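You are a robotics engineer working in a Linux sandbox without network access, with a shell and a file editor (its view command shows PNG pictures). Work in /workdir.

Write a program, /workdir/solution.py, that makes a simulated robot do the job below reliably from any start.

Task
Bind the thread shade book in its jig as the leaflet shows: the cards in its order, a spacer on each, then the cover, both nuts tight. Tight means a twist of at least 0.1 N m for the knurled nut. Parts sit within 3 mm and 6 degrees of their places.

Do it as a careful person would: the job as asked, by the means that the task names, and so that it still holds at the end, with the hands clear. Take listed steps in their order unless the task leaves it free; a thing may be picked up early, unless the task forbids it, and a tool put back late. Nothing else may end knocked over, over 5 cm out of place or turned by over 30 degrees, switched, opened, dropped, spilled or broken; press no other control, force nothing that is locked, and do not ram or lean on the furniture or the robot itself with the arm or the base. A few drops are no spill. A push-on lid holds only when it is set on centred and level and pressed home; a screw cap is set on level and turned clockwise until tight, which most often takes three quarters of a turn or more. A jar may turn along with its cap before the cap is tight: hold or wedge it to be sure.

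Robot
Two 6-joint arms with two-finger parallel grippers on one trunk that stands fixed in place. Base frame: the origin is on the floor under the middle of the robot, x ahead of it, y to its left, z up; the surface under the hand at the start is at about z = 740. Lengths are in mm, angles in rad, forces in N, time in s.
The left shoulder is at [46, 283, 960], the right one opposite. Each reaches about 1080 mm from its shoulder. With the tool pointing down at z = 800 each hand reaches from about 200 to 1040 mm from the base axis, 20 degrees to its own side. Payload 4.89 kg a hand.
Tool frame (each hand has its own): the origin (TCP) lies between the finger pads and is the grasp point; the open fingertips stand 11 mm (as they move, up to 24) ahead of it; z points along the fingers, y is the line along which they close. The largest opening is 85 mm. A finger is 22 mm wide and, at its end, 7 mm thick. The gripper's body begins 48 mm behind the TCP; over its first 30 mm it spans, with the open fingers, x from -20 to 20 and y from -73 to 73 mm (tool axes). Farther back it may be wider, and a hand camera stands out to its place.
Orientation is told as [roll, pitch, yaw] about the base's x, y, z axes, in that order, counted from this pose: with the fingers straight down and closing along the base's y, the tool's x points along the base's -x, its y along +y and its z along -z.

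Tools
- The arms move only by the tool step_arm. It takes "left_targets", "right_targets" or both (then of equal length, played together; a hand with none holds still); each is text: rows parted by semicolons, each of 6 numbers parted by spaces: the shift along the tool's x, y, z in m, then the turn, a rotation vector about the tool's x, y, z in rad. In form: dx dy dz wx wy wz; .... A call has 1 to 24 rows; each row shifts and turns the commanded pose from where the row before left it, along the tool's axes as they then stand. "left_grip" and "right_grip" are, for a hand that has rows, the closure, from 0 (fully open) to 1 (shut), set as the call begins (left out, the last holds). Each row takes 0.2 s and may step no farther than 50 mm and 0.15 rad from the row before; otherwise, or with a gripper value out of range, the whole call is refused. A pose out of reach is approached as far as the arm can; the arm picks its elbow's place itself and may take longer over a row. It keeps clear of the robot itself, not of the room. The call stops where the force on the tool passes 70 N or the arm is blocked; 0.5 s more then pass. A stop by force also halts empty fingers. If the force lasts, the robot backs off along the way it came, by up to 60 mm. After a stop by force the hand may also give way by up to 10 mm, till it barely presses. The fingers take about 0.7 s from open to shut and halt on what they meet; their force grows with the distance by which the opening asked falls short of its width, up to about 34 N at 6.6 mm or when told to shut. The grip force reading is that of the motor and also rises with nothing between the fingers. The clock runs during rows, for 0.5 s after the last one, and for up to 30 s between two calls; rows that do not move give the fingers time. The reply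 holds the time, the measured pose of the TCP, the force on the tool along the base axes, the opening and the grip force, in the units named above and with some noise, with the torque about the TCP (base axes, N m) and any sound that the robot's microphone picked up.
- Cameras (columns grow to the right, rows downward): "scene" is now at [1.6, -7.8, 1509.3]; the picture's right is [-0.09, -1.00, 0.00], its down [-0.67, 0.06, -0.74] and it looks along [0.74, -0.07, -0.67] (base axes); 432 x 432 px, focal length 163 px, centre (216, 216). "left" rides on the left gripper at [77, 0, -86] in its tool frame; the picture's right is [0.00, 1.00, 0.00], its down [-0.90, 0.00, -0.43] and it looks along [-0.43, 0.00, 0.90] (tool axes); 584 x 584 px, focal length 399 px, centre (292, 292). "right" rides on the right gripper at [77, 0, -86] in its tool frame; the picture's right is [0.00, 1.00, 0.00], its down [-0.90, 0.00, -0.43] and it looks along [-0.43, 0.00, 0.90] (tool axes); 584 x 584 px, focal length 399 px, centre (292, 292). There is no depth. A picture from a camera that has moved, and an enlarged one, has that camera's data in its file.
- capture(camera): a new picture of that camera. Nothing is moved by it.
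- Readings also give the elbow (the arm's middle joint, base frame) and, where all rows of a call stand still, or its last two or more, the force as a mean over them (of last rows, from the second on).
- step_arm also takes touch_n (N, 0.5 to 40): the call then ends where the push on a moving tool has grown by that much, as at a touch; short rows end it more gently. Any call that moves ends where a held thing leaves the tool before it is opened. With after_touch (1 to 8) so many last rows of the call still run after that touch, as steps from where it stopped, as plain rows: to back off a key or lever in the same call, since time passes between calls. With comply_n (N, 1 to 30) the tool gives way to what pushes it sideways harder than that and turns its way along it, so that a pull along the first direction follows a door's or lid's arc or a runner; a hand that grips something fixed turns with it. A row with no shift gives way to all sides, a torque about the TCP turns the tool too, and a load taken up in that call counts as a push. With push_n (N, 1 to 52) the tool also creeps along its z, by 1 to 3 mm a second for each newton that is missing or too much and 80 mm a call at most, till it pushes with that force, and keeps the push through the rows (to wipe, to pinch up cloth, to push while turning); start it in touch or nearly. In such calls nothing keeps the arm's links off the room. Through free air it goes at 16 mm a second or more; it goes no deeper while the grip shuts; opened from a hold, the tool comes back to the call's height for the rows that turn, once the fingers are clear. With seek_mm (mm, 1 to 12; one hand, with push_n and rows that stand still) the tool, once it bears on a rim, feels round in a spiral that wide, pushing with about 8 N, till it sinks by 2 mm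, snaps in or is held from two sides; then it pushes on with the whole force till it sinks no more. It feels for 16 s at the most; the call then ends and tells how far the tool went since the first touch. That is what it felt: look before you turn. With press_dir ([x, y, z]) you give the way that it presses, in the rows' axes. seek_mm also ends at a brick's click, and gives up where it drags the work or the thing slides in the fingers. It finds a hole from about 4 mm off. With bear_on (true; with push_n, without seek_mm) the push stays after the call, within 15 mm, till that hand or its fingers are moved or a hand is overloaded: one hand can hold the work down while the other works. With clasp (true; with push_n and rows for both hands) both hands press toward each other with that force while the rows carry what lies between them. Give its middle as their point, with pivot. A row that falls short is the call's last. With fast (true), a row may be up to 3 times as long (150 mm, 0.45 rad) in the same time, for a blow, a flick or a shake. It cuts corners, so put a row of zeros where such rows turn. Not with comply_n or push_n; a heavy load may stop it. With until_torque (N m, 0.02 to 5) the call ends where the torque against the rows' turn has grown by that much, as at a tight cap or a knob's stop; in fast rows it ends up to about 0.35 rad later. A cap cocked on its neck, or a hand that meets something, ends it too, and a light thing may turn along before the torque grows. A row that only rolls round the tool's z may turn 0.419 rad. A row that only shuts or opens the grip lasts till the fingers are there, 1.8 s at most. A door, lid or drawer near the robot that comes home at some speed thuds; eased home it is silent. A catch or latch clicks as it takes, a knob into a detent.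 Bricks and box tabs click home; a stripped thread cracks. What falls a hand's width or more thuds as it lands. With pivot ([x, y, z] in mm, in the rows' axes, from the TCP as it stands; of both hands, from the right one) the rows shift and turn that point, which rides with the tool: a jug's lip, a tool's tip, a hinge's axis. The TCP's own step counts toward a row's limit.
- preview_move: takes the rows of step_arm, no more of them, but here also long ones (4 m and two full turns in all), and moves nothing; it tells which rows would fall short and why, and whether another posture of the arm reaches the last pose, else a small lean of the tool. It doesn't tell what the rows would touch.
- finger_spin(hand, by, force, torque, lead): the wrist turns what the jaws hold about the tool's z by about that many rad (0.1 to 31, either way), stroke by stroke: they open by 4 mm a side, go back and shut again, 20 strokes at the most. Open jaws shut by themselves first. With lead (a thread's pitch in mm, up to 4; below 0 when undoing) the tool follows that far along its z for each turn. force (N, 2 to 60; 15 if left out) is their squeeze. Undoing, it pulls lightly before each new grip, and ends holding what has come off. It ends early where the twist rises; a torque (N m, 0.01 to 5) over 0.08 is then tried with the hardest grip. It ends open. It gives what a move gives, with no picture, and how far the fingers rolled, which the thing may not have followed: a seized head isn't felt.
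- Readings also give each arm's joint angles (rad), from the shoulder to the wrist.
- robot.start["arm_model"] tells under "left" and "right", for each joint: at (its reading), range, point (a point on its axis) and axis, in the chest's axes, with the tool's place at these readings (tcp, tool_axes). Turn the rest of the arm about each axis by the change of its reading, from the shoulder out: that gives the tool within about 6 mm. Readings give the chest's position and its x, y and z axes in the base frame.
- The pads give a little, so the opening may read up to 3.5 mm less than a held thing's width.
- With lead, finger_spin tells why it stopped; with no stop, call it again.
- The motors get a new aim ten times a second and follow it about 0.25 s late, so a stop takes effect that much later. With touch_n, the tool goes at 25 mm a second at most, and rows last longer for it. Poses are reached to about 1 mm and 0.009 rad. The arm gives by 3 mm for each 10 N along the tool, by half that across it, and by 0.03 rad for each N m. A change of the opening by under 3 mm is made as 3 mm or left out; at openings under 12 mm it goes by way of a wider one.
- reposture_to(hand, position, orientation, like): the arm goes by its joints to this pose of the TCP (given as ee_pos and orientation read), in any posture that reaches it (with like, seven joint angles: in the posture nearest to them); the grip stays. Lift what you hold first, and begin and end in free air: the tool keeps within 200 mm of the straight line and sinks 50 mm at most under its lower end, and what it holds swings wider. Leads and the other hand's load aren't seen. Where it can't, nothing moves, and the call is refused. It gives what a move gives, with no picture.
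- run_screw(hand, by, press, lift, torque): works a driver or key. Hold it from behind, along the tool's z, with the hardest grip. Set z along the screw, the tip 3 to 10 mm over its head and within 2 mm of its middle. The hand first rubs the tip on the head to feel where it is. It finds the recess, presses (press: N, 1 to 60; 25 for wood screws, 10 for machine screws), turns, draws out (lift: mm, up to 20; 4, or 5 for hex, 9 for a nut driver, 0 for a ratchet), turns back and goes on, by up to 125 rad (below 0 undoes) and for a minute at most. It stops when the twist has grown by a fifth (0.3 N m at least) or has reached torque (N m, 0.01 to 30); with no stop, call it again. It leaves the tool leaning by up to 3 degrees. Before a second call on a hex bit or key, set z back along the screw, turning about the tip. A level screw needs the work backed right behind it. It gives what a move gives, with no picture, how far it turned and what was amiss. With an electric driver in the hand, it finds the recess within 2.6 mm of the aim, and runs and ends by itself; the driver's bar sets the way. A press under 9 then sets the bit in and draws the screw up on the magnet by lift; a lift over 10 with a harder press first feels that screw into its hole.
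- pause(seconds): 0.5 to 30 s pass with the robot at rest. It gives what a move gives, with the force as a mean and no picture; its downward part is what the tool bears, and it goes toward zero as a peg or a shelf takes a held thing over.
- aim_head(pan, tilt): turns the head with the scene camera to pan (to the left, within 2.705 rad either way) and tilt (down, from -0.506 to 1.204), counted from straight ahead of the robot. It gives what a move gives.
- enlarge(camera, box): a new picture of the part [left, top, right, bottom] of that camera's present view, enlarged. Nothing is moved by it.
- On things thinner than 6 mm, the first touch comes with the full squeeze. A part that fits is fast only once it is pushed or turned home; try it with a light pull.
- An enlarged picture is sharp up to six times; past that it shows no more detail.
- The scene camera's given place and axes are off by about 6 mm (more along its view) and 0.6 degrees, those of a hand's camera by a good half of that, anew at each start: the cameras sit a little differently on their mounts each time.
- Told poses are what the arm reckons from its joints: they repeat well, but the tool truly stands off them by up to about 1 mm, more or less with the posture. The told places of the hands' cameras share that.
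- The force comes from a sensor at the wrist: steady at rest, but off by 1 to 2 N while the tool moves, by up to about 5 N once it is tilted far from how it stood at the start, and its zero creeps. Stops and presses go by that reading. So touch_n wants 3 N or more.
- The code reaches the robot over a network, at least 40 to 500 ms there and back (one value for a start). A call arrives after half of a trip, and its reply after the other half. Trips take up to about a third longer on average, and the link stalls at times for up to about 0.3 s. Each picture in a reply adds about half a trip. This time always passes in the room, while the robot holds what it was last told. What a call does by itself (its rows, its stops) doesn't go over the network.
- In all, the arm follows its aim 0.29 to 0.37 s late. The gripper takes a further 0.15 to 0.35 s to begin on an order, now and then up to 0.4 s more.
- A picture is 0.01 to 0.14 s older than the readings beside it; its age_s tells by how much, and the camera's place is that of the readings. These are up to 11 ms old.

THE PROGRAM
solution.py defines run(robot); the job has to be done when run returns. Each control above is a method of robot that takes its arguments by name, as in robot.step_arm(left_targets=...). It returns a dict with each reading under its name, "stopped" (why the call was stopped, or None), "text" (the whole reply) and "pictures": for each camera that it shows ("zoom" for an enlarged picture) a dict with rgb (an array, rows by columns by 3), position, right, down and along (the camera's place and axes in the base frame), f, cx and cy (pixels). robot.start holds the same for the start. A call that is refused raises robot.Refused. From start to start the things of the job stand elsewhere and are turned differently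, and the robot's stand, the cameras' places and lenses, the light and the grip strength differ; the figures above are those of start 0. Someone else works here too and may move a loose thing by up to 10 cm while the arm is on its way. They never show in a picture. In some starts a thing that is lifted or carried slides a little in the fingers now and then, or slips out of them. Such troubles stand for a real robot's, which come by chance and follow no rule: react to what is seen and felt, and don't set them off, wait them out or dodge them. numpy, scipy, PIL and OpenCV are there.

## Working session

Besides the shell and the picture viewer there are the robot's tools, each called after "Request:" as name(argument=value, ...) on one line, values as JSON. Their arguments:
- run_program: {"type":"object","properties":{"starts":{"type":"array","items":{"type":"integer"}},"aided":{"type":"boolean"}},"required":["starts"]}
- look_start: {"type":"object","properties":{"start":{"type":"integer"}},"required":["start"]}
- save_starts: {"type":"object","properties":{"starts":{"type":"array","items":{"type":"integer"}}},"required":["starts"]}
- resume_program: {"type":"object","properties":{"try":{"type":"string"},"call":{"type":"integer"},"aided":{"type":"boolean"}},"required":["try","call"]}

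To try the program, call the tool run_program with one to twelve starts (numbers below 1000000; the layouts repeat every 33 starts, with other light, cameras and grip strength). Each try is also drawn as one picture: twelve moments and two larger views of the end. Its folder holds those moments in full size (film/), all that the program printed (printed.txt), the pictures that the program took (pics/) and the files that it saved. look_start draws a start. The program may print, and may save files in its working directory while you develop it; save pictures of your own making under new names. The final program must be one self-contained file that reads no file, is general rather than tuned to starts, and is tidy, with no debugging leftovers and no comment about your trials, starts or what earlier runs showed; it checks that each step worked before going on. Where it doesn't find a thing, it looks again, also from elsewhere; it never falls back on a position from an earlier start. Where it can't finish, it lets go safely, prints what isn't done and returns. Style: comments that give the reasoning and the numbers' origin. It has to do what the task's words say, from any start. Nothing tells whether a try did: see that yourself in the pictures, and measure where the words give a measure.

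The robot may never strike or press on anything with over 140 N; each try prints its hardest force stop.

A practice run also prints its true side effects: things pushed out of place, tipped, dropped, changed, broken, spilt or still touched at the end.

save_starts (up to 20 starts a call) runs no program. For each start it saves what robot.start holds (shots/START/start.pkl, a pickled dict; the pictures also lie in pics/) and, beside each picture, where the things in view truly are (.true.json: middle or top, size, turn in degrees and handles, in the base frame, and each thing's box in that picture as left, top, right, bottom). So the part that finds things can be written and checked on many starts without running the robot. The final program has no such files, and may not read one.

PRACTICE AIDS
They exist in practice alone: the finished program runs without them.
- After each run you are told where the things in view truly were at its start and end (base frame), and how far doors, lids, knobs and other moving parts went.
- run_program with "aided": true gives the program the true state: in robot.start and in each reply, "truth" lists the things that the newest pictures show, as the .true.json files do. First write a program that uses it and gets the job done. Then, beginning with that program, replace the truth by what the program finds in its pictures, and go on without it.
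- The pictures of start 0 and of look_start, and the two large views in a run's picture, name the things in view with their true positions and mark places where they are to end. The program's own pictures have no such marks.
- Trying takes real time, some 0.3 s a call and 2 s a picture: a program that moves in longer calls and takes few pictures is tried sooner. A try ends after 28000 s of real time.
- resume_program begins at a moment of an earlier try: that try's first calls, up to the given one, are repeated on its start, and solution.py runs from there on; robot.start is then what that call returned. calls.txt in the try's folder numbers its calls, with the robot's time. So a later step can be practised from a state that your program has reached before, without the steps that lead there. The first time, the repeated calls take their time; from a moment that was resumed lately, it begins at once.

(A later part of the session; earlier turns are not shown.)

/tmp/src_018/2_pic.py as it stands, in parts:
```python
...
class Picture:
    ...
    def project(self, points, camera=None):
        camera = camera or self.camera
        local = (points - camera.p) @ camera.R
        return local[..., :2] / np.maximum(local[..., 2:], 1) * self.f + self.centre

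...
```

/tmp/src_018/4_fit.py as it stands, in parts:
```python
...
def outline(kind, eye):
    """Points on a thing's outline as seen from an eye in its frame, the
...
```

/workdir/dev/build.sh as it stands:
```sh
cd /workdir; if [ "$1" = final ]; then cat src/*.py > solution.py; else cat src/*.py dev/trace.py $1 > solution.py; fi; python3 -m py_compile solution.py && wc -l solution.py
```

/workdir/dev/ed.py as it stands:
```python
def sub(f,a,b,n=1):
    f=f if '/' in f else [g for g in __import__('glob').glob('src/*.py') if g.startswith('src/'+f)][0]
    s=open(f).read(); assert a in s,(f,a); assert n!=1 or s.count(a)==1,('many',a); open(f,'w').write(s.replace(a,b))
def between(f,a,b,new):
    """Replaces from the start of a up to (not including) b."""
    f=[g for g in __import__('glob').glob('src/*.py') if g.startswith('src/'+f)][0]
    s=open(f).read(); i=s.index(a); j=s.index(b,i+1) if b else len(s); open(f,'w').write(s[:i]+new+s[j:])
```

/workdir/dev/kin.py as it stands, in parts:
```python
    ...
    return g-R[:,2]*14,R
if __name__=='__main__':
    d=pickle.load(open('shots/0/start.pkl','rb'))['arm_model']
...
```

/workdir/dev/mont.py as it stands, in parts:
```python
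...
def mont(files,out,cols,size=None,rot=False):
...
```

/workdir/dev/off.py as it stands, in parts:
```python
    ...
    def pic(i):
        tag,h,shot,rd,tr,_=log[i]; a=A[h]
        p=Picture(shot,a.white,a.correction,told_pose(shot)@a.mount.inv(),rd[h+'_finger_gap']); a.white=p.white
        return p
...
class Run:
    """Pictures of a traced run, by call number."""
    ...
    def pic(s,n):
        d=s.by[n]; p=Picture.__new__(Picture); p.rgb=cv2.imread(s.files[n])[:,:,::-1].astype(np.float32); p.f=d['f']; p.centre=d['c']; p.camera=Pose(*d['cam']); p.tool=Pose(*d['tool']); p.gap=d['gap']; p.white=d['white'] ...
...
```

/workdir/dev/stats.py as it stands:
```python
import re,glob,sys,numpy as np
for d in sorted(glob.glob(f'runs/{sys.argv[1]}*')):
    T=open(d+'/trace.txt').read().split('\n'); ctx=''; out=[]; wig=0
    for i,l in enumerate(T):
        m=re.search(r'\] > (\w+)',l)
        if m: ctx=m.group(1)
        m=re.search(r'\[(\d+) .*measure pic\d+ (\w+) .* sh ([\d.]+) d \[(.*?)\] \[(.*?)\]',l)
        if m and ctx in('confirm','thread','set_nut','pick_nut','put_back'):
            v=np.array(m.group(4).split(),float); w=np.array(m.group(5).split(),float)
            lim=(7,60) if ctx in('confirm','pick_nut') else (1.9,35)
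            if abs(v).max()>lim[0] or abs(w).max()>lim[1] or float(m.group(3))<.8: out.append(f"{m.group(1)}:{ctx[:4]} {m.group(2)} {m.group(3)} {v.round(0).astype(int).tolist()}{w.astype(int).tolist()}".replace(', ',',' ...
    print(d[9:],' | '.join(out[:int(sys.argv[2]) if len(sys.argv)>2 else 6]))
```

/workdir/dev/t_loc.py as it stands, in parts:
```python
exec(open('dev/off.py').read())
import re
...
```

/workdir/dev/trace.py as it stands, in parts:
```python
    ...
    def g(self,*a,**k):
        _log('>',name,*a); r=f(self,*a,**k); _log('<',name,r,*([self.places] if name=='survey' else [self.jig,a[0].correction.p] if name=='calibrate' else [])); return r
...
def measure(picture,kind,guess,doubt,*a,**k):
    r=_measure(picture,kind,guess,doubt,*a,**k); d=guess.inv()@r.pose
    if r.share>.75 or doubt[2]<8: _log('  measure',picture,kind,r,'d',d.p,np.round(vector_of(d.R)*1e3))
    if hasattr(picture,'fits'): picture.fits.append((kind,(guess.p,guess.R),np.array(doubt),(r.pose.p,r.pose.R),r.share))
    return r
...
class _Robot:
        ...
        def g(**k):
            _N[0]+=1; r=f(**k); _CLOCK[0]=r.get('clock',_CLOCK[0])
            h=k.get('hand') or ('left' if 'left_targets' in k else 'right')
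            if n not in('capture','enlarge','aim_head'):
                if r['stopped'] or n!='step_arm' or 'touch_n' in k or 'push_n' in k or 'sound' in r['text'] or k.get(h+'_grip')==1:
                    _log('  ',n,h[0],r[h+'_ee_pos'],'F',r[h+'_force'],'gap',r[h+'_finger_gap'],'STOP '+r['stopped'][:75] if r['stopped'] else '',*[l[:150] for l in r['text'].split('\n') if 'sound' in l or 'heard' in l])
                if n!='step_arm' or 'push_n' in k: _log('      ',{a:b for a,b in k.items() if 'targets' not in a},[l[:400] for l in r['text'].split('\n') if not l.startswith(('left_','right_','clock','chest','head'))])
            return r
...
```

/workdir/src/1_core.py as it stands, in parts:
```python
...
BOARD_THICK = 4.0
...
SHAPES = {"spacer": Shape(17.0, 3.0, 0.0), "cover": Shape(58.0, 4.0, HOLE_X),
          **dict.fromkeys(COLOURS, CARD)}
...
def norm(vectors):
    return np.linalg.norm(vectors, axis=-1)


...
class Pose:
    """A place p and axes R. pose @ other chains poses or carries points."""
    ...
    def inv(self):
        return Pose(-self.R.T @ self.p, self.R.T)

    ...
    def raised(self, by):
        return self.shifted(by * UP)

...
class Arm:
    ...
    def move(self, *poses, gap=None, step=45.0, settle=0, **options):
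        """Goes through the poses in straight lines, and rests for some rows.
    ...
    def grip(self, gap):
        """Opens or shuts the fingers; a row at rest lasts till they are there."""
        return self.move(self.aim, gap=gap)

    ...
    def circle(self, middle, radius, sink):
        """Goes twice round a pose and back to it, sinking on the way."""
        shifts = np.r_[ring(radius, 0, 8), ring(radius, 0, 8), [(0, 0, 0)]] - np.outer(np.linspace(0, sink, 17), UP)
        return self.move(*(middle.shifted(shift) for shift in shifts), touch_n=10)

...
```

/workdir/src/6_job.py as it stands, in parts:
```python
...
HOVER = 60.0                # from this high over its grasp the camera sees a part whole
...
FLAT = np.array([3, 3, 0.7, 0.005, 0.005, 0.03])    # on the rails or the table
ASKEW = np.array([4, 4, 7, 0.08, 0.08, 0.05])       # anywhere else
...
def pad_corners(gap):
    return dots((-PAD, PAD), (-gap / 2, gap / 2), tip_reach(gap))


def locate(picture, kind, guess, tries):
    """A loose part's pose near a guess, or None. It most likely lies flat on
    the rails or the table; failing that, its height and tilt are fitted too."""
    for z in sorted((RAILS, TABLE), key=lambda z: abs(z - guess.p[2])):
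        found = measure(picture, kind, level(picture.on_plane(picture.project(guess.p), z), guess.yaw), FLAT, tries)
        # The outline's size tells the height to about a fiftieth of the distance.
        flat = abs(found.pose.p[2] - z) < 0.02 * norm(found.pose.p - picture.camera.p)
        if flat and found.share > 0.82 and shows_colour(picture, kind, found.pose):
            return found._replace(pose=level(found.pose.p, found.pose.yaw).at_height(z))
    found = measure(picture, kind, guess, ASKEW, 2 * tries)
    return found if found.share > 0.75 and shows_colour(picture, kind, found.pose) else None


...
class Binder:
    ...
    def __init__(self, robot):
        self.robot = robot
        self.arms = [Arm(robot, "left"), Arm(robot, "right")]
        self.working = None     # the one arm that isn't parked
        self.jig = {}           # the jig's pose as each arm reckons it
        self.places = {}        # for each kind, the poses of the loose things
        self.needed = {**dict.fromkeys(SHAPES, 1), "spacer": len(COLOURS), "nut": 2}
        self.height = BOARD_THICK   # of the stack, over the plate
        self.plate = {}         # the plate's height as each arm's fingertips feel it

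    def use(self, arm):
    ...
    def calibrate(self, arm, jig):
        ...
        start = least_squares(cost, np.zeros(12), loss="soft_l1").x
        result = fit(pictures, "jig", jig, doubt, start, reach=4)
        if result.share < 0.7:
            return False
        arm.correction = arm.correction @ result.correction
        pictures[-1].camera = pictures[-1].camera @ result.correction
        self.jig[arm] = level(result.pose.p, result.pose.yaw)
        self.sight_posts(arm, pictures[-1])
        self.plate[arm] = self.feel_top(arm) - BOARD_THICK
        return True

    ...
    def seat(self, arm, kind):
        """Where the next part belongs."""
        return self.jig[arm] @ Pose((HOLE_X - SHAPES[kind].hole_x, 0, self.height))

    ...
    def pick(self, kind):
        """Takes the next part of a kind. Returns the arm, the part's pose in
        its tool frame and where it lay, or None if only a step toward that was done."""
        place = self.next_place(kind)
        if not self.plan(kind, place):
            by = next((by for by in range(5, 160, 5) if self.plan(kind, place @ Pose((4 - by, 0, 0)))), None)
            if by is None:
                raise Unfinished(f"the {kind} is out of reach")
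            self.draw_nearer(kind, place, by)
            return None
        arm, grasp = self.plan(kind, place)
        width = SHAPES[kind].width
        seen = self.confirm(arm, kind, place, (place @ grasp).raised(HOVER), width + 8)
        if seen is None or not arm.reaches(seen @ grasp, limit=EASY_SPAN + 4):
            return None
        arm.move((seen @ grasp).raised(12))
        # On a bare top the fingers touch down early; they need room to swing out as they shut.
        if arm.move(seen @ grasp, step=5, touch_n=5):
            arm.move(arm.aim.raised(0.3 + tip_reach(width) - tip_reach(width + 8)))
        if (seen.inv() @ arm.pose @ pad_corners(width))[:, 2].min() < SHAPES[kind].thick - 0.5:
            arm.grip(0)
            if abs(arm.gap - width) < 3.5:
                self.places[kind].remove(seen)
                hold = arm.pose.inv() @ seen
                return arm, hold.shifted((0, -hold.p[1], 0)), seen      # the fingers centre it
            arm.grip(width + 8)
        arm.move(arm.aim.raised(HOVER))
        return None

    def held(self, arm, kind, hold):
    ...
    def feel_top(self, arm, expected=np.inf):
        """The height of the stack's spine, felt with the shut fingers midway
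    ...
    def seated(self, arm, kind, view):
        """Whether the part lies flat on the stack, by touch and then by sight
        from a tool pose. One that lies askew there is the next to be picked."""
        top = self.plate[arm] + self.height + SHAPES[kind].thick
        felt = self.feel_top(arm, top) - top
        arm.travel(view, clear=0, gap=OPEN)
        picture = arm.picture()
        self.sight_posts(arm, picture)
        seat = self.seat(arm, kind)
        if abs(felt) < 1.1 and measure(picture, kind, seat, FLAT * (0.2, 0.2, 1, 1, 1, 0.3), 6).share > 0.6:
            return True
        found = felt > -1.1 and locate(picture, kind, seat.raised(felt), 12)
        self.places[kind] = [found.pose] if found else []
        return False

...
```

View /tmp/m.png

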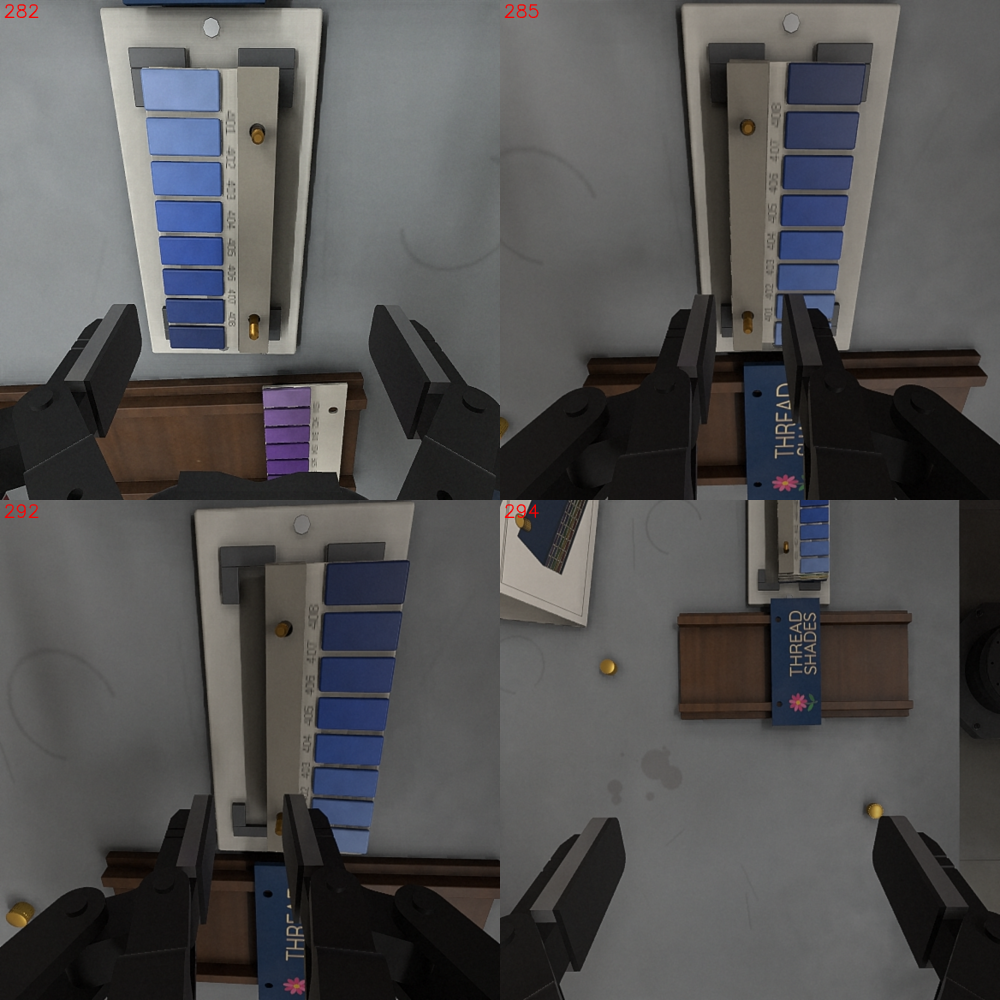

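```bash
cd /workdir && cat > /tmp/e.py <<'EOF'
exec(open('dev/ed.py').read())
sub('6','''        self.plate = {}         # the plate's height as each arm's fingertips feel it
''','''        self.top = {}           # the stack's top as each arm's fingertips feel it
''')
sub('6','''        self.plate[arm] = self.feel_top(arm) - BOARD_THICK
''','''        self.top[arm] = self.feel_top(arm)
''')
sub('6','''        top = self.plate[arm] + self.height + SHAPES[kind].thick
        felt = self.feel_top(arm, top) - top
''','''        thick = SHAPES[kind].thick
        excess = self.feel_top(arm, self.top[arm] + thick) - self.top[arm] - thick
''')
sub('6','''        if abs(felt) < 1.1 and measure(picture, kind, seat, FLAT * (0.2, 0.2, 1, 1, 1, 0.3), 6).share > 0.6:
            return True
        found = felt > -1.1 and locate(picture, kind, seat.raised(felt), 12)
''','''        if abs(excess) < 1.2 and measure(picture, kind, seat, FLAT * (0.2, 0.2, 1, 1, 1, 0.3), 6).share > 0.6:
            # Each layer gives by about 0.1 mm under the touch, so the next is compared with this one.
            self.top = {each: top + thick + excess for each, top in self.top.items()}
            return True
        found = excess > -1.2 and locate(picture, kind, seat.raised(excess), 12)
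''')
sub('6','''    found = measure(picture, kind, guess, ASKEW, 2 * tries)
''','''    # A spacer is too narrow to show how it is rolled.
    found = measure(picture, kind, guess, ASKEW * (1, 1, 1, 1, 0.1 if kind == "spacer" else 1, 1), 2 * tries)
''')
sub('6','''        if (seen.inv() @ arm.pose @ pad_corners(width))[:, 2].min() < SHAPES[kind].thick - 0.5:
''','''        pad_bottoms = (seen.inv() @ arm.pose @ pad_corners(width))[:, 2].reshape(2, 2).min(0)
        if pad_bottoms.max() < SHAPES[kind].thick - 0.7:
''')
sub('6','''            arm.grip(width + 8)
        arm.move(arm.aim.raised(HOVER))
        return None
''','''            if arm.gap > 3:     # fingers that shut on top of a part would drag it as they open
                arm.grip(max(arm.gap, width) + 8)
        arm.move(arm.aim.raised(HOVER), step=15)
        return None
''')
EOF
python3 /tmp/e.py; sh dev/build.sh; python3 dev/stats.py 019 | cut -c1-220; for s in 67 81 87 94 37 42 45 47; do echo == $s; awk '/seated False/{n++} n<1' runs/019_start$s/trace.txt | grep -E 'SHORT|False|< pick None|< confirm None|> put_back|held thing|> draw_nearer' | cut -c1-140 | head -8; done
```

```text
1422 solution.py
start37 90:thre spacer 0.84 [0,0,1][101,9,8] | 215:thre spacer 0.97 [0,0,0][-52,3,-14] | 258:thre spacer 0.94 [0,0,-1][-66,3,-14]
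start42 90:thre spacer 0.97 [0,0,1][74,-22,-2] | 178:thre spacer 0.89 [0,1,-1][-46,69,-1] | 226:thre spacer 0.84 [0,0,2][-12,90,1]
start45 291:conf spacer 0.45 [0,1,5][13,0,-10] | 291:conf spacer 0.27 [2,-3,2][8,0,-16] | 298:conf spacer 0.45 [-1,1,5][13,-1,8] | 298:conf spacer 0.32 [-8,-1,-1][-7,0,4] | 305:conf spacer 0.52 [0,0,5][20,-1,-4] | 305:co
start47 127:thre yellow 0.88 [0,0,1][-56,-11,1] | 156:thre spacer 0.89 [0,1,0][-92,-17,-5] | 182:thre green 0.84 [0,0,1][90,-32,-5] | 200:thre spacer 0.98 [0,0,-1][-42,0,-6] | 315:conf spacer 0.53 [-9,25,1][1,-2,-434] | 
start67 81:thre spacer 0.94 [0,0,-2][-66,-4,-11] | 146:thre green 0.88 [0,1,-5][-81,-8,-10] | 165:thre spacer 1.00 [0,0,-1][-56,3,-6] | 276:conf spacer 0.48 [-1,0,6][17,2,34] | 276:conf spacer 0.37 [-69,-4,-2][-6,-1,-116
start81 224:thre spacer 0.89 [0,0,0][-10,39,-2] | 285:conf spacer 0.49 [0,2,6][0,-2,-13] | 285:conf spacer 0.38 [1,6,1][3,0,-17] | 285:conf spacer 0.88 [0,1,2][-3,-83,-20] | 292:conf spacer 0.38 [16,13,3][5,3,95] | 292:c
start87 172:thre spacer 0.88 [0,-1,0][26,-45,-5] | 200:conf spacer 0.52 [-4,-9,-1][-11,0,38] | 200:conf spacer 0.49 [-1,3,0][1,0,16] | 200:conf spacer 0.58 [3,1,-10][-27,-273,29] | 220:conf spacer 0.56 [-5,3,3][-2,-1,6] 
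start94 79:conf spacer 0.91 [8,1,1][-14,-2,-3] | 155:thre green 0.82 [0,0,-1][-99,12,-9] | 260:conf spacer 0.96 [2,8,1][8,-9,-5] | 297:conf spacer 0.51 [0,4,7][1,3,3] | 297:conf spacer 0.48 [26,5,-1][-2,-1,-90] | 325:con
== 67
== 81
== 87
== 94
[210 372] > draw_nearer spacer <965.7,-271.8,759.0 y0.171 t0.000> 25
[217 388] < pick None
== 37
[159 286]    step_arm r (740.80,24.20,822.70) F (-1.00,-1.60,0.20) gap 4.00 STOP stopped in row 5 (right hand): the held thing left the tool
[159 286] < thread False
== 42
[235 408] > draw_nearer purple <963.2,-84.8,759.0 y0.102 t0.000> 30
[241 421] < pick None
== 45
== 47
[98 211] > draw_nearer yellow <1000.0,260.5,759.0 y-0.101 t0.000> 50
[98 211] > draw_nearer cover <903.6,270.0,759.0 y-0.098 t0.000> 25.13
[98 211] > draw_nearer blue <809.2,279.2,759.0 y-0.098 t0.000> 2.26
[105 227] < pick None
[105 227] > draw_nearer yellow <1000.0,260.5,759.0 y-0.101 t0.000> 50
[105 227] > draw_nearer cover <903.6,270.0,759.0 y-0.098 t0.000> 25.13
[111 237] < pick None
[111 237] > draw_nearer yellow <1000.0,260.5,759.0 y-0.101 t0.000> 50
```

Request:
run_program(starts=[100,114,120,127,103,108,116,117])

```text
start 100: the program ran to its end; ended at 972 s after 363 calls; force stops 0; side effects: none; picture: runs/020_start100/film.png
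truly, at the start (base frame, mm): red shade card middle [946.0, -183.0, 761.0], turned -84.0 degrees; spine spacer middle [726.0, -429.0, 760.0], turned -79.0 degrees; yellow shade card middle [938.0, 318.0, 761.0], turned -74.0 degrees; spine spacer middle [775.0, -420.0, 760.0], turned -79.0 degrees; green shade card middle [852.0, -194.0, 761.0], turned -84.0 degrees; spine spacer middle [824.0, -411.0, 760.0], turned -79.0 degrees; blue shade card middle [755.0, 266.0, 761.0], turned -74.0 degrees; spine spacer middle [874.0, -402.0, 760.0], turned -79.0 degrees; purple shade card middle [1041.0, -173.0, 761.0], turned -84.0 degrees; spine spacer middle [923.0, -392.0, 760.0], turned -79.0 degrees; stitched cover middle [847.0, 292.0, 761.0], turned -74.0 degrees; knurled nut middle [664.0, 288.0, 746.0], turned 26.0 degrees; knurled nut middle [771.0, 11.0, 746.0], turned -40.0 degrees; spacer rest middle [824.0, -411.0, 749.0], turned -79.0 degrees; back board middle [861.0, 30.0, 770.0], turned -90.0 degrees; left card rest middle [847.0, 292.0, 749.0], turned -74.0 degrees
truly, at the end (base frame, mm): red shade card middle [861.0, 30.0, 755.0], turned -90.0 degrees; yellow shade card middle [861.0, 30.0, 760.0], turned -90.0 degrees; purple shade card middle [862.0, 30.0, 775.0], turned -90.0 degrees; stitched cover middle [861.0, 30.0, 779.0], turned -90.0 degrees; knurled nut middle [882.0, -20.0, 788.0], turned 100.0 degrees; knurled nut middle [882.0, 80.0, 788.0], turned 14.0 degrees; spacer rest middle [824.0, -411.0, 749.0], turned -79.0 degrees; left card rest middle [847.0, 292.0, 749.0], turned -74.0 degrees

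start 114: the program ran to its end; ended at 839 s after 427 calls; force stops 0; side effects: none; picture: runs/020_start114/film.png
truly, at the start (base frame, mm): red shade card middle [777.0, -217.0, 761.0], turned -86.0 degrees; spine spacer middle [662.0, -479.0, 760.0], turned -66.0 degrees; yellow shade card middle [900.0, 155.0, 761.0], turned -89.0 degrees; spine spacer middle [708.0, -459.0, 760.0], turned -66.0 degrees; green shade card middle [682.0, -223.0, 761.0], turned -86.0 degrees; spine spacer middle [754.0, -439.0, 760.0], turned -66.0 degrees; blue shade card middle [710.0, 152.0, 761.0], turned -89.0 degrees; spine spacer middle [800.0, -419.0, 760.0], turned -66.0 degrees; purple shade card middle [871.0, -211.0, 761.0], turned -86.0 degrees; spine spacer middle [845.0, -399.0, 760.0], turned -66.0 degrees; stitched cover middle [805.0, 154.0, 761.0], turned -89.0 degrees; knurled nut middle [1032.0, 156.0, 746.0], turned 60.0 degrees; knurled nut middle [706.0, 333.0, 746.0], turned 68.0 degrees; spacer rest middle [754.0, -439.0, 749.0], turned -66.0 degrees; right card rest middle [777.0, -217.0, 749.0], turned -86.0 degrees; left card rest middle [805.0, 154.0, 749.0], turned -89.0 degrees
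truly, at the end (base frame, mm): yellow shade card middle [821.0, -20.0, 763.0], turned -84.0 degrees; purple shade card middle [820.0, -20.0, 777.0], turned -85.0 degrees; stitched cover middle [819.0, -20.0, 782.0], turned -84.0 degrees; knurled nut middle [833.0, 32.0, 797.0], turned 10.0 degrees; knurled nut middle [812.0, -21.0, 789.0], turned 96.0 degrees; spacer rest middle [754.0, -439.0, 749.0], turned -66.0 degrees; right card rest middle [777.0, -217.0, 749.0], turned -86.0 degrees
Not done: no nut could be set on the left post.

start 120: the program ran to its end; ended at 971 s after 391 calls; force stops 0; side effects: none; picture: runs/020_start120/film.png
truly, at the start (base frame, mm): red shade card middle [836.0, -86.0, 761.0], turned -93.0 degrees; spine spacer middle [728.0, -371.0, 760.0], turned -79.0 degrees; yellow shade card middle [944.0, 288.0, 761.0], turned -85.0 degrees; spine spacer middle [777.0, -361.0, 760.0], turned -79.0 degrees; green shade card middle [741.0, -82.0, 761.0], turned -93.0 degrees; spine spacer middle [826.0, -351.0, 760.0], turned -79.0 degrees; blue shade card middle [755.0, 270.0, 761.0], turned -85.0 degrees; spine spacer middle [875.0, -341.0, 760.0], turned -79.0 degrees; purple shade card middle [931.0, -91.0, 761.0], turned -93.0 degrees; spine spacer middle [924.0, -331.0, 760.0], turned -79.0 degrees; stitched cover middle [850.0, 279.0, 761.0], turned -85.0 degrees; knurled nut middle [1088.0, 296.0, 746.0], turned 52.0 degrees; knurled nut middle [828.0, 406.0, 746.0], turned -77.0 degrees; spacer rest middle [826.0, -351.0, 749.0], turned -79.0 degrees; right card rest middle [836.0, -86.0, 749.0], turned -93.0 degrees; left card rest middle [850.0, 279.0, 749.0], turned -85.0 degrees
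truly, at the end (base frame, mm): yellow shade card middle [861.0, 80.0, 760.0], turned -90.0 degrees; purple shade card middle [862.0, 79.0, 775.0], turned -90.0 degrees; spine spacer middle [881.0, 79.0, 776.0], turned -90.0 degrees; stitched cover middle [861.0, 80.0, 779.0], turned -90.0 degrees; knurled nut middle [882.0, 29.0, 788.0], turned 106.0 degrees; knurled nut middle [882.0, 129.0, 788.0], turned 35.0 degrees; spacer rest middle [826.0, -351.0, 749.0], turned -79.0 degrees; left card rest middle [850.0, 279.0, 749.0], turned -85.0 degrees

start 127: the program ran to its end; ended at 1035 s after 390 calls; force stops 0; side effects: none; picture: runs/020_start127/film.png
truly, at the start (base frame, mm): red shade card middle [828.0, -79.0, 761.0], turned -98.0 degrees; spine spacer middle [825.0, -295.0, 760.0], turned -79.0 degrees; yellow shade card middle [981.0, 381.0, 761.0], turned -76.0 degrees; spine spacer middle [874.0, -286.0, 760.0], turned -79.0 degrees; green shade card middle [734.0, -66.0, 761.0], turned -98.0 degrees; spine spacer middle [923.0, -276.0, 760.0], turned -79.0 degrees; blue shade card middle [797.0, 334.0, 761.0], turned -76.0 degrees; spine spacer middle [972.0, -266.0, 760.0], turned -79.0 degrees; purple shade card middle [922.0, -92.0, 761.0], turned -98.0 degrees; spine spacer middle [1021.0, -256.0, 760.0], turned -79.0 degrees; stitched cover middle [889.0, 358.0, 761.0], turned -76.0 degrees; knurled nut middle [692.0, 435.0, 746.0], turned 66.0 degrees; knurled nut middle [828.0, 548.0, 746.0], turned -89.0 degrees; back board middle [811.0, 130.0, 770.0], turned -90.0 degrees; left card rest middle [889.0, 358.0, 749.0], turned -76.0 degrees; right card rest middle [828.0, -79.0, 749.0], turned -98.0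 degrees
truly, at the end (base frame, mm): yellow shade card middle [812.0, 130.0, 760.0], turned -90.0 degrees; purple shade card middle [811.0, 130.0, 775.0], turned -90.0 degrees; stitched cover middle [812.0, 130.0, 779.0], turned -90.0 degrees; knurled nut middle [831.0, 180.0, 788.0], turned 17.0 degrees; knurled nut middle [832.0, 80.0, 788.0], turned -137.0 degrees; left card rest middle [889.0, 358.0, 749.0], turned -76.0 degrees

start 103: the program ran to its end; ended at 925 s after 342 calls; force stops 0; side effects: none; picture: runs/020_start103/film.png
truly, at the start (base frame, mm): red shade card middle [809.0, -18.0, 761.0], turned -92.0 degrees; spine spacer middle [662.0, -251.0, 760.0], turned -78.0 degrees; yellow shade card middle [948.0, 378.0, 761.0], turned -85.0 degrees; spine spacer middle [711.0, -241.0, 760.0], turned -78.0 degrees; green shade card middle [715.0, -14.0, 761.0], turned -92.0 degrees; spine spacer middle [760.0, -230.0, 760.0], turned -78.0 degrees; blue shade card middle [759.0, 362.0, 761.0], turned -85.0 degrees; spine spacer middle [809.0, -219.0, 760.0], turned -78.0 degrees; purple shade card middle [904.0, -22.0, 761.0], turned -92.0 degrees; spine spacer middle [857.0, -209.0, 760.0], turned -78.0 degrees; stitched cover middle [853.0, 370.0, 761.0], turned -85.0 degrees; knurled nut middle [781.0, 503.0, 746.0], turned -166.0 degrees; knurled nut middle [674.0, 549.0, 746.0], turned 12.0 degrees; left card rest middle [853.0, 370.0, 749.0], turned -85.0 degrees; back board middle [811.0, 180.0, 770.0], turned -90.0 degrees; spacer rest middle [760.0, -230.0, 749.0], turned -78.0 degrees
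truly, at the end (base frame, mm): yellow shade card middle [811.0, 180.0, 760.0], turned -90.0 degrees; purple shade card middle [811.0, 180.0, 775.0], turned -91.0 degrees; stitched cover middle [811.0, 180.0, 779.0], turned -91.0 degrees; knurled nut middle [832.0, 230.0, 788.0], turned 119.0 degrees; knurled nut middle [831.0, 130.0, 788.0], turned -42.0 degrees; left card rest middle [853.0, 370.0, 749.0], turned -85.0 degrees; spacer rest middle [760.0, -230.0, 749.0], turned -78.0 degrees

start 108: the program ran to its end; ended at 1025 s after 357 calls; force stops 0; side effects: none; picture: runs/020_start108/film.png
truly, at the start (base frame, mm): red shade card middle [866.0, -94.0, 761.0], turned -83.0 degrees; spine spacer middle [704.0, -415.0, 760.0], turned -60.0 degrees; yellow shade card middle [864.0, 316.0, 761.0], turned -91.0 degrees; spine spacer middle [748.0, -390.0, 760.0], turned -60.0 degrees; green shade card middle [772.0, -105.0, 761.0], turned -83.0 degrees; spine spacer middle [791.0, -364.0, 760.0], turned -60.0 degrees; blue shade card middle [674.0, 320.0, 761.0], turned -91.0 degrees; spine spacer middle [834.0, -339.0, 760.0], turned -60.0 degrees; purple shade card middle [960.0, -83.0, 761.0], turned -83.0 degrees; spine spacer middle [877.0, -314.0, 760.0], turned -60.0 degrees; stitched cover middle [769.0, 318.0, 761.0], turned -91.0 degrees; knurled nut middle [676.0, 168.0, 746.0], turned -72.0 degrees; spacer rest middle [791.0, -364.0, 749.0], turned -60.0 degrees; left card rest middle [769.0, 318.0, 749.0], turned -91.0 degrees; back board middle [811.0, 80.0, 770.0], turned -90.0 degrees; right card rest middle [866.0, -94.0, 749.0], turned -83.0 degrees
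truly, at the end (base frame, mm): purple shade card middle [812.0, 79.0, 775.0], turned -90.0 degrees; spine spacer middle [833.0, 79.0, 776.0], turned -90.0 degrees; stitched cover middle [811.0, 79.0, 779.0], turned -90.0 degrees; knurled nut middle [832.0, 129.0, 788.0], turned -109.0 degrees; knurled nut middle [832.0, 29.0, 788.0], turned 115.0 degrees; spacer rest middle [791.0, -364.0, 749.0], turned -60.0 degrees; left card rest middle [769.0, 318.0, 749.0], turned -91.0 degrees

start 116: the program ran to its end; ended at 1034 s after 376 calls; force stops 0; side effects: none; picture: runs/020_start116/film.png
truly, at the start (base frame, mm): red shade card middle [817.0, -52.0, 761.0], turned -99.0 degrees; spine spacer middle [743.0, -232.0, 760.0], turned -115.0 degrees; yellow shade card middle [1038.0, 311.0, 761.0], turned -92.0 degrees; spine spacer middle [788.0, -252.0, 760.0], turned -115.0 degrees; green shade card middle [723.0, -36.0, 761.0], turned -99.0 degrees; spine spacer middle [834.0, -273.0, 760.0], turned -115.0 degrees; blue shade card middle [848.0, 317.0, 761.0], turned -92.0 degrees; spine spacer middle [879.0, -294.0, 760.0], turned -115.0 degrees; purple shade card middle [910.0, -67.0, 761.0], turned -99.0 degrees; spine spacer middle [925.0, -315.0, 760.0], turned -115.0 degrees; stitched cover middle [943.0, 314.0, 761.0], turned -92.0 degrees; back board middle [861.0, 130.0, 770.0], turned -90.0 degrees; right card rest middle [817.0, -52.0, 749.0], turned -99.0 degrees
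truly, at the end (base frame, mm): yellow shade card middle [861.0, 131.0, 760.0], turned -89.0 degrees; purple shade card middle [861.0, 129.0, 775.0], turned -90.0 degrees; stitched cover middle [860.0, 130.0, 779.0], turned -90.0 degrees; knurled nut middle [882.0, 80.0, 788.0], turned 122.0 degrees; knurled nut middle [881.0, 180.0, 788.0], turned -80.0 degrees; spacer rest middle [834.0, -273.0, 749.0], turned -115.0 degrees

start 117: the program ran to its end; ended at 757 s after 427 calls; force stops 0; side effects: none; picture: runs/020_start117/film.png
truly, at the start (base frame, mm): red shade card middle [822.0, -168.0, 761.0], turned -84.0 degrees; spine spacer middle [652.0, -401.0, 760.0], turned -79.0 degrees; yellow shade card middle [883.0, 257.0, 761.0], turned -80.0 degrees; spine spacer middle [702.0, -392.0, 760.0], turned -79.0 degrees; green shade card middle [728.0, -179.0, 761.0], turned -84.0 degrees; spine spacer middle [751.0, -383.0, 760.0], turned -79.0 degrees; blue shade card middle [696.0, 223.0, 761.0], turned -80.0 degrees; spine spacer middle [800.0, -373.0, 760.0], turned -79.0 degrees; purple shade card middle [916.0, -158.0, 761.0], turned -84.0 degrees; spine spacer middle [849.0, -364.0, 760.0], turned -79.0 degrees; stitched cover middle [789.0, 240.0, 761.0], turned -80.0 degrees; knurled nut middle [824.0, 367.0, 746.0], turned 55.0 degrees; knurled nut middle [965.0, 310.0, 746.0], turned 84.0 degrees; spacer rest middle [751.0, -383.0, 749.0], turned -79.0 degrees; left card rest middle [789.0, 240.0, 749.0], turned -80.0 degrees; right card rest middle [822.0, -168.0, 749.0], turned -84.0 degrees
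truly, at the end (base frame, mm): red shade card middle [806.0, 33.0, 757.0], turned -86.0 degrees; yellow shade card middle [806.0, 32.0, 762.0], turned -86.0 degrees; purple shade card middle [807.0, 32.0, 777.0], turned -85.0 degrees; spine spacer middle [827.0, 34.0, 778.0], turned -85.0 degrees; stitched cover middle [806.0, 33.0, 781.0], turned -85.0 degrees; knurled nut middle [823.0, 83.0, 796.0], turned 78.0 degrees; spacer rest middle [751.0, -383.0, 749.0], turned -79.0 degrees; left card rest middle [789.0, 240.0, 749.0], turned -80.0 degrees
Not done: no nut could be set on the left post.
```

```bash
cd /workdir && awk '/> add cover/{f=1} f' runs/020_start114/trace.txt | grep -v 'measure.*sh 0.[0-5]' | head -75 | cut -c1-165
```

```text
[273 502] > add cover
[273 502] > pick cover
[273 502] > confirm L cover <805.8,154.5,759.0 y0.013 t0.000> <805.7,164.5,838.0 y1.583 t3.142> 66.00
[276 509]   measure pic276 cover <805.1,154.1,759.2 y0.012 t0.009> sh 0.91 d [-0.8 -0.4  0.2] [-3. -9. -1.]
[276 509] < confirm <805.1,154.1,759.0 y0.012 t0.000>
[278 512]    step_arm l (806.10,164.60,778.20) F (0.30,-0.50,0.80) gap 66.00 
[279 514]    step_arm l (806.00,164.60,778.40) F (0.20,-0.70,1.10) gap 58.00 
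[279 514] < pick (L,<10.5,0.0,19.4 y1.569 t3.136>,<805.1,154.1,759.0 y0.012 t0.000>)
[279 514] > thread L cover <10.5,0.0,19.4 y1.569 t3.136>
[281 516]   measure pic281 cover <812.0,-19.6,804.2 y0.001 t0.005> sh 0.90 d [-0.2 -0.4 -0.8] [ 7. -6. -4.]
[286 524]    step_arm l (811.40,-8.70,799.20) F (0.00,0.00,-0.40) gap 58.00 
[287 524]   measure pic287 cover <811.3,-19.5,779.8 y0.003 t0.010> sh 0.90 d [0.1 0.2 0.7] [2. 6. 2.]
[287 524] < thread True
[289 527] > seated L cover <811.4,-9.0,840.0 y1.571 t3.136>
[289 527] > feel_top L 780.55
[290 529]    step_arm l (832.10,-19.40,818.60) F (0.10,-0.20,0.40) gap 0.00 
[291 530]    step_arm l (832.20,-19.30,811.70) F (0.00,0.00,0.90) gap 0.00 
[292 532]    step_arm l (832.10,-19.50,805.20) F (0.10,-0.80,1.20) gap 0.00 STOP stopped in row 6 (left hand): the force on the tool changed by as much as w
[294 535] < feel_top 780.44
[296 536]   sight L pic296 <811.6,-19.7,749.6 y0.002 t0.000> 
[296 536]   measure pic296 cover <811.8,-19.6,776.7 y0.011 t0.007> sh 0.87 d [ 0.2  0.1 -1.9] [ 7. -1.  9.]
[296 536] < seated True
[296 536] < add None
[296 536] > fasten left post
[296 536] > pick_nut left post
[298 540]   measure pic298 nut <1032.4,156.8,740.0 y-0.050 t0.000> sh 0.89 d [-1.1 -0.7 -0. ] [0. 0. 0.]
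[298 540] > plan_nut pic298 <1032.4,156.8,740.0 y-0.050 t0.000> left post
[298 540] < plan_nut (L,<1032.4,156.8,740.0 y2.270 t0.000>,<7.0,0.0,29.5 y-0.000 t2.592>)
[300 547]    step_arm l (1027.90,161.90,769.70) F (1.30,-1.30,1.30) gap 25.20 
[301 549]    step_arm l (1027.90,162.00,770.00) F (1.50,-1.60,1.50) gap 16.80 
[301 549] < pick_nut (L,<-9.7,0.0,29.2 y-0.001 t2.594>)
[301 549] > rest_nut L <-9.7,0.0,29.2 y-0.001 t2.594> left post
[303 556]    step_arm l (812.20,-13.80,810.70) F (2.20,-0.90,2.40) gap 16.80 STOP stopped in row 10 (left hand): the force on the tool changed by as much as 
[304 557] < rest_nut None
[306 559] > pick_nut left post
[309 567]   measure pic309 nut <812.4,-20.0,782.8 y0.002 t0.000> sh 1.00 d [ 0.8 -0.3  0.2] [0. 0. 0.]
[309 567] > plan_nut pic309 <812.4,-20.0,782.8 y0.002 t0.000> left post
[309 567] < plan_nut (L,<812.4,-20.0,782.8 y1.398 t0.000>,<0.0,0.0,27.4 y-0.000 t3.142>)
[312 577]    step_arm l (812.00,-20.30,809.90) F (0.80,-0.10,0.70) gap 25.20 
[313 578]    step_arm l (812.10,-20.30,810.20) F (1.10,0.10,1.80) gap 16.80 
[313 578] < pick_nut (L,<-0.3,0.0,27.4 y-0.002 t3.137>)
[313 578] > set_nut L <-0.3,0.0,27.4 y-0.002 t3.137> left post
[315 580]   sight L pic315 <811.8,-19.4,749.7 y0.001 t0.000> 
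[315 580]   measure pic315 nut <832.0,36.3,808.5 y1.571 t0.002> sh 0.90 d [-2.1 -0.1 -0.2] [0. 0. 0.]
[320 588]    step_arm l (831.70,33.00,819.40) F (0.80,-0.40,2.60) gap 16.80 STOP stopped in row 5 (left hand): the force on the tool changed by as much as w
[322 593]    step_arm l (832.60,31.50,818.00) F (-0.60,-0.80,0.50) gap 16.80 
[323 595]    step_arm l (832.60,31.10,815.90) F (-0.30,-0.60,1.40) gap 16.80 STOP stopped in row 5 (left hand): the force on the tool changed by as much as w
[325 600]    step_arm l (831.60,31.50,815.80) F (0.00,-4.70,2.90) gap 16.80 
[326 602]    step_arm l (831.70,31.40,815.70) F (-0.20,-3.00,1.50) gap 16.80 STOP stopped in row 4 (left hand): the force on the tool changed by as much as w
[328 607]    step_arm l (831.90,32.20,815.70) F (0.60,-6.60,3.00) gap 16.80 
[329 609]    step_arm l (831.90,32.00,815.60) F (1.80,-5.20,2.20) gap 16.80 STOP stopped in row 4 (left hand): the force on the tool changed by as much as w
[330 610] < set_nut False
[330 610] > rest_nut L <-0.3,0.0,27.4 y-0.002 t3.137> left post
[331 612]    step_arm l (812.00,-18.20,824.20) F (0.90,-0.20,0.90) gap 0.00 STOP stopped in row 6 (left hand): the held thing left the tool; the commanded p
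[332 615]    step_arm l (812.00,-17.80,809.10) F (0.60,-0.50,2.40) gap 0.00 STOP stopped in row 10 (left hand): the force on the tool changed by as much as 
[333 616] < rest_nut None
[335 619] > pick_nut left post
[338 626] < pick_nut None
[338 626] > pick_nut left post
[338 626] > survey (nut)
[354 661] < survey None {spacer:() cover:() red:() yellow:() green:() blue:() purple:() nut:(<707.7,334.1,740.0 y-0.050 t0.000>)}
[357 670]   measure pic357 nut <706.8,333.3,740.2 y-0.050 t0.000> sh 1.00 d [-0.8 -0.9  0.2] [0. 0. 0.]
[357 670] > plan_nut pic357 <706.8,333.3,740.2 y-0.050 t0.000> left post
[357 670] < plan_nut (L,<706.8,333.3,740.2 y1.572 t0.000>,<0.0,0.0,27.4 y-0.000 t3.142>)
[359 677]    step_arm l (706.90,333.50,767.80) F (0.20,-0.40,0.90) gap 26.00 
[360 679]    step_arm l (706.90,333.50,767.60) F (0.20,-0.20,1.30) gap 16.80 
[360 679] < pick_nut (L,<0.2,0.0,27.4 y0.000 t3.137>)
[360 679] > set_nut L <0.2,0.0,27.4 y0.000 t3.137> left post
[362 683]   sight L pic362 <811.8,-19.4,749.7 y0.001 t0.000> same
[362 683]   measure pic362 nut <832.0,38.6,807.7 y1.571 t0.002> sh 1.00 d [0.2 0.  0. ] [0. 0. 0.]
[363 685]   SHORT L <832.3,30.7,821.0 y1.572 t3.137> <833.6,33.0,830.1 y1.573 t3.138> 762.09 clock: 684.9 left_ee_pos: [833.6, 33.0, 830.1] left_orientation: [-0.003
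[363 685] < set_nut False
[363 685] > rest_nut L <0.2,0.0,27.4 y0.000 t3.137> left post
[364 687]   SHORT L <811.9,-19.1,825.1 y1.572 t3.137> <810.2,-21.5,815.5 y1.572 t3.138> 768.51 clock: 686.8 left_ee_pos: [810.2, -21.5, 815.5] left_orientation: [0.0
[365 688]    step_arm l (810.40,-21.10,812.00) F (0.00,-0.50,2.00) gap 16.80 STOP stopped in row 5 (left hand): the force on the tool changed by as much as w
```

```bash
cd /workdir && awk '/> fasten/{f=1} f' runs/020_start117/trace.txt | grep -v 'measure.*sh 0.[0-5]' | head -45 | cut -c1-165
```

```text
[305 495] > fasten left post
[305 495] > pick_nut left post
[307 499]   measure pic307 nut <825.5,366.0,740.1 y-0.050 t0.000> sh 1.00 d [-3.  -1.6  0.1] [0. 0. 0.]
[307 499] > plan_nut pic307 <825.5,366.0,740.1 y-0.050 t0.000> left post
[307 499] < plan_nut (L,<825.5,366.0,740.1 y-1.239 t0.000>,<0.0,0.0,27.4 y-0.000 t3.142>)
[310 510]    step_arm l (825.80,365.90,767.80) F (-0.80,-0.10,-0.40) gap 25.50 
[311 511]    step_arm l (825.80,365.80,767.80) F (-1.00,-0.20,-0.50) gap 16.80 
[311 511] < pick_nut (L,<0.2,0.0,27.7 y0.001 t3.138>)
[311 511] > set_nut L <0.2,0.0,27.7 y0.001 t3.138> left post
[314 518]   sight L pic314 <811.6,29.2,749.5 y-0.015 t0.000> 
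[314 518]   measure pic314 nut <834.2,84.5,809.2 y1.552 t0.003> sh 1.00 d [-2.3 -0.9 -0.2] [0. 0. 0.]
[314 518] < set_nut False
[314 518] > rest_nut L <0.2,0.0,27.7 y0.001 t3.138> left post
[316 523]    step_arm l (811.10,29.10,808.70) F (-0.70,0.20,1.30) gap 16.80 STOP stopped in row 10 (left hand): the force on the tool changed by as much as 
[317 524] < rest_nut None
[319 527] > pick_nut left post
[321 529]   measure pic321 nut <812.3,26.5,782.7 y-0.015 t0.000> sh 1.00 d [ 0.7 -2.7  0.2] [0. 0. 0.]
[321 529] > plan_nut pic321 <812.3,26.5,782.7 y-0.015 t0.000> left post
[321 529] < plan_nut (L,<812.3,26.5,782.7 y-0.364 t0.000>,<2.5,0.0,29.1 y-0.000 t2.942>)
[323 536]    step_arm l (814.90,25.40,811.80) F (-1.40,-0.10,-0.50) gap 25.20 
[324 537]    step_arm l (814.90,25.30,812.00) F (-1.40,-0.30,0.20) gap 16.80 
[324 537] < pick_nut (L,<-3.1,0.0,29.3 y0.003 t2.940>)
[324 537] > set_nut L <-3.1,0.0,29.3 y0.003 t2.940> left post
[326 542]   sight L pic326 <811.7,29.1,749.6 y-0.016 t0.000> 
[326 542]   measure pic326 nut <833.8,83.7,808.5 y1.557 t0.002> sh 0.90 d [-3.6 -0.8 -0.2] [0. 0. 0.]
[326 542] < set_nut False
[326 542] > rest_nut L <-3.1,0.0,29.3 y0.003 t2.940> left post
[328 547]    step_arm l (811.50,31.70,812.30) F (-0.60,0.30,1.60) gap 16.80 STOP stopped in row 10 (left hand): the force on the tool changed by as much as 
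[329 548] < rest_nut None
[331 551] > pick_nut left post
[333 552]   measure pic333 nut <812.4,26.4,782.7 y-0.016 t0.000> sh 1.00 d [ 0.8 -2.7  0.1] [0. 0. 0.]
[333 552] > plan_nut pic333 <812.4,26.4,782.7 y-0.016 t0.000> left post
[333 552] < plan_nut (L,<812.4,26.4,782.7 y-0.365 t0.000>,<2.5,0.0,29.1 y-0.000 t2.942>)
[335 560]    step_arm l (814.90,25.70,811.80) F (-1.50,0.00,-0.60) gap 25.50 
[336 561]    step_arm l (815.00,25.70,811.90) F (-1.50,-0.20,-0.10) gap 16.80 
[336 561] < pick_nut (L,<-3.2,0.0,29.1 y-0.000 t2.943>)
[336 561] > set_nut L <-3.2,0.0,29.1 y-0.000 t2.943> left post
[338 566]   sight L pic338 <811.5,29.2,749.7 y-0.015 t0.000> 
[338 566]   measure pic338 nut <833.6,83.7,808.6 y1.551 t0.002> sh 0.90 d [-3.2 -0.7 -0.2] [0. 0. 0.]
[338 566] < set_nut False
[338 566] > rest_nut L <-3.2,0.0,29.1 y-0.000 t2.943> left post
[340 571]    step_arm l (811.80,31.70,811.90) F (-0.90,0.00,1.80) gap 16.80 STOP stopped in row 10 (left hand): the force on the tool changed by as much as 
[341 572] < rest_nut None
[343 575] > pick_nut left post
[345 576]   measure pic345 nut <812.7,26.5,782.9 y-0.015 t0.000> sh 0.97 d [ 1.2 -2.7  0.2] [0. 0. 0.]
```

```bash
cd /workdir && cat > /tmp/v.py <<'EOF'
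exec(open('dev/off.py').read())
def crops(items,out='/tmp/m.png',half=50,cols=4,size=300):
    ims=[]
    for name,n in items:
        R=Run(name); p=R.pic(n); kind,g,D,r,sh=[f for f in p.fits if f[0]=='nut'][-1]; r=Pose(*r); g=Pose(*g)
        c=p.project(g@(0,0,6)); h=int(22*p.f/norm(g.p-p.camera.p)); k=size/(2*h)
        M=np.array([[k,0,-(c[0]-h)*k],[0,k,-(c[1]-h)*k]]); im=cv2.warpAffine(p.rgb[:,:,::-1].astype(np.uint8),M,(size,size),flags=cv2.INTER_CUBIC)
        for q,col in((r,(255,0,255)),(g,(0,255,0))):
            for u in p.project(q@outline(kind,q.inv()@p.camera.p)[0]): cv2.circle(im,tuple(np.int32(np.round((u-c+h)*k))),1,col,-1)
        cv2.putText(im,f'{name[-3:]} {n}',(4,16),0,.5,(0,0,255),1); ims.append(im)
    mont(ims,out,cols,size)
if __name__=='__main__':
    crops([('020_start117',n) for n in(307,314,321,326,333,338)]+[('020_start114',n) for n in (298,309,315,357,362)])
EOF
cp /tmp/v.py dev/nutview.py; python3 /tmp/v.py
```

```text
(no output)
```

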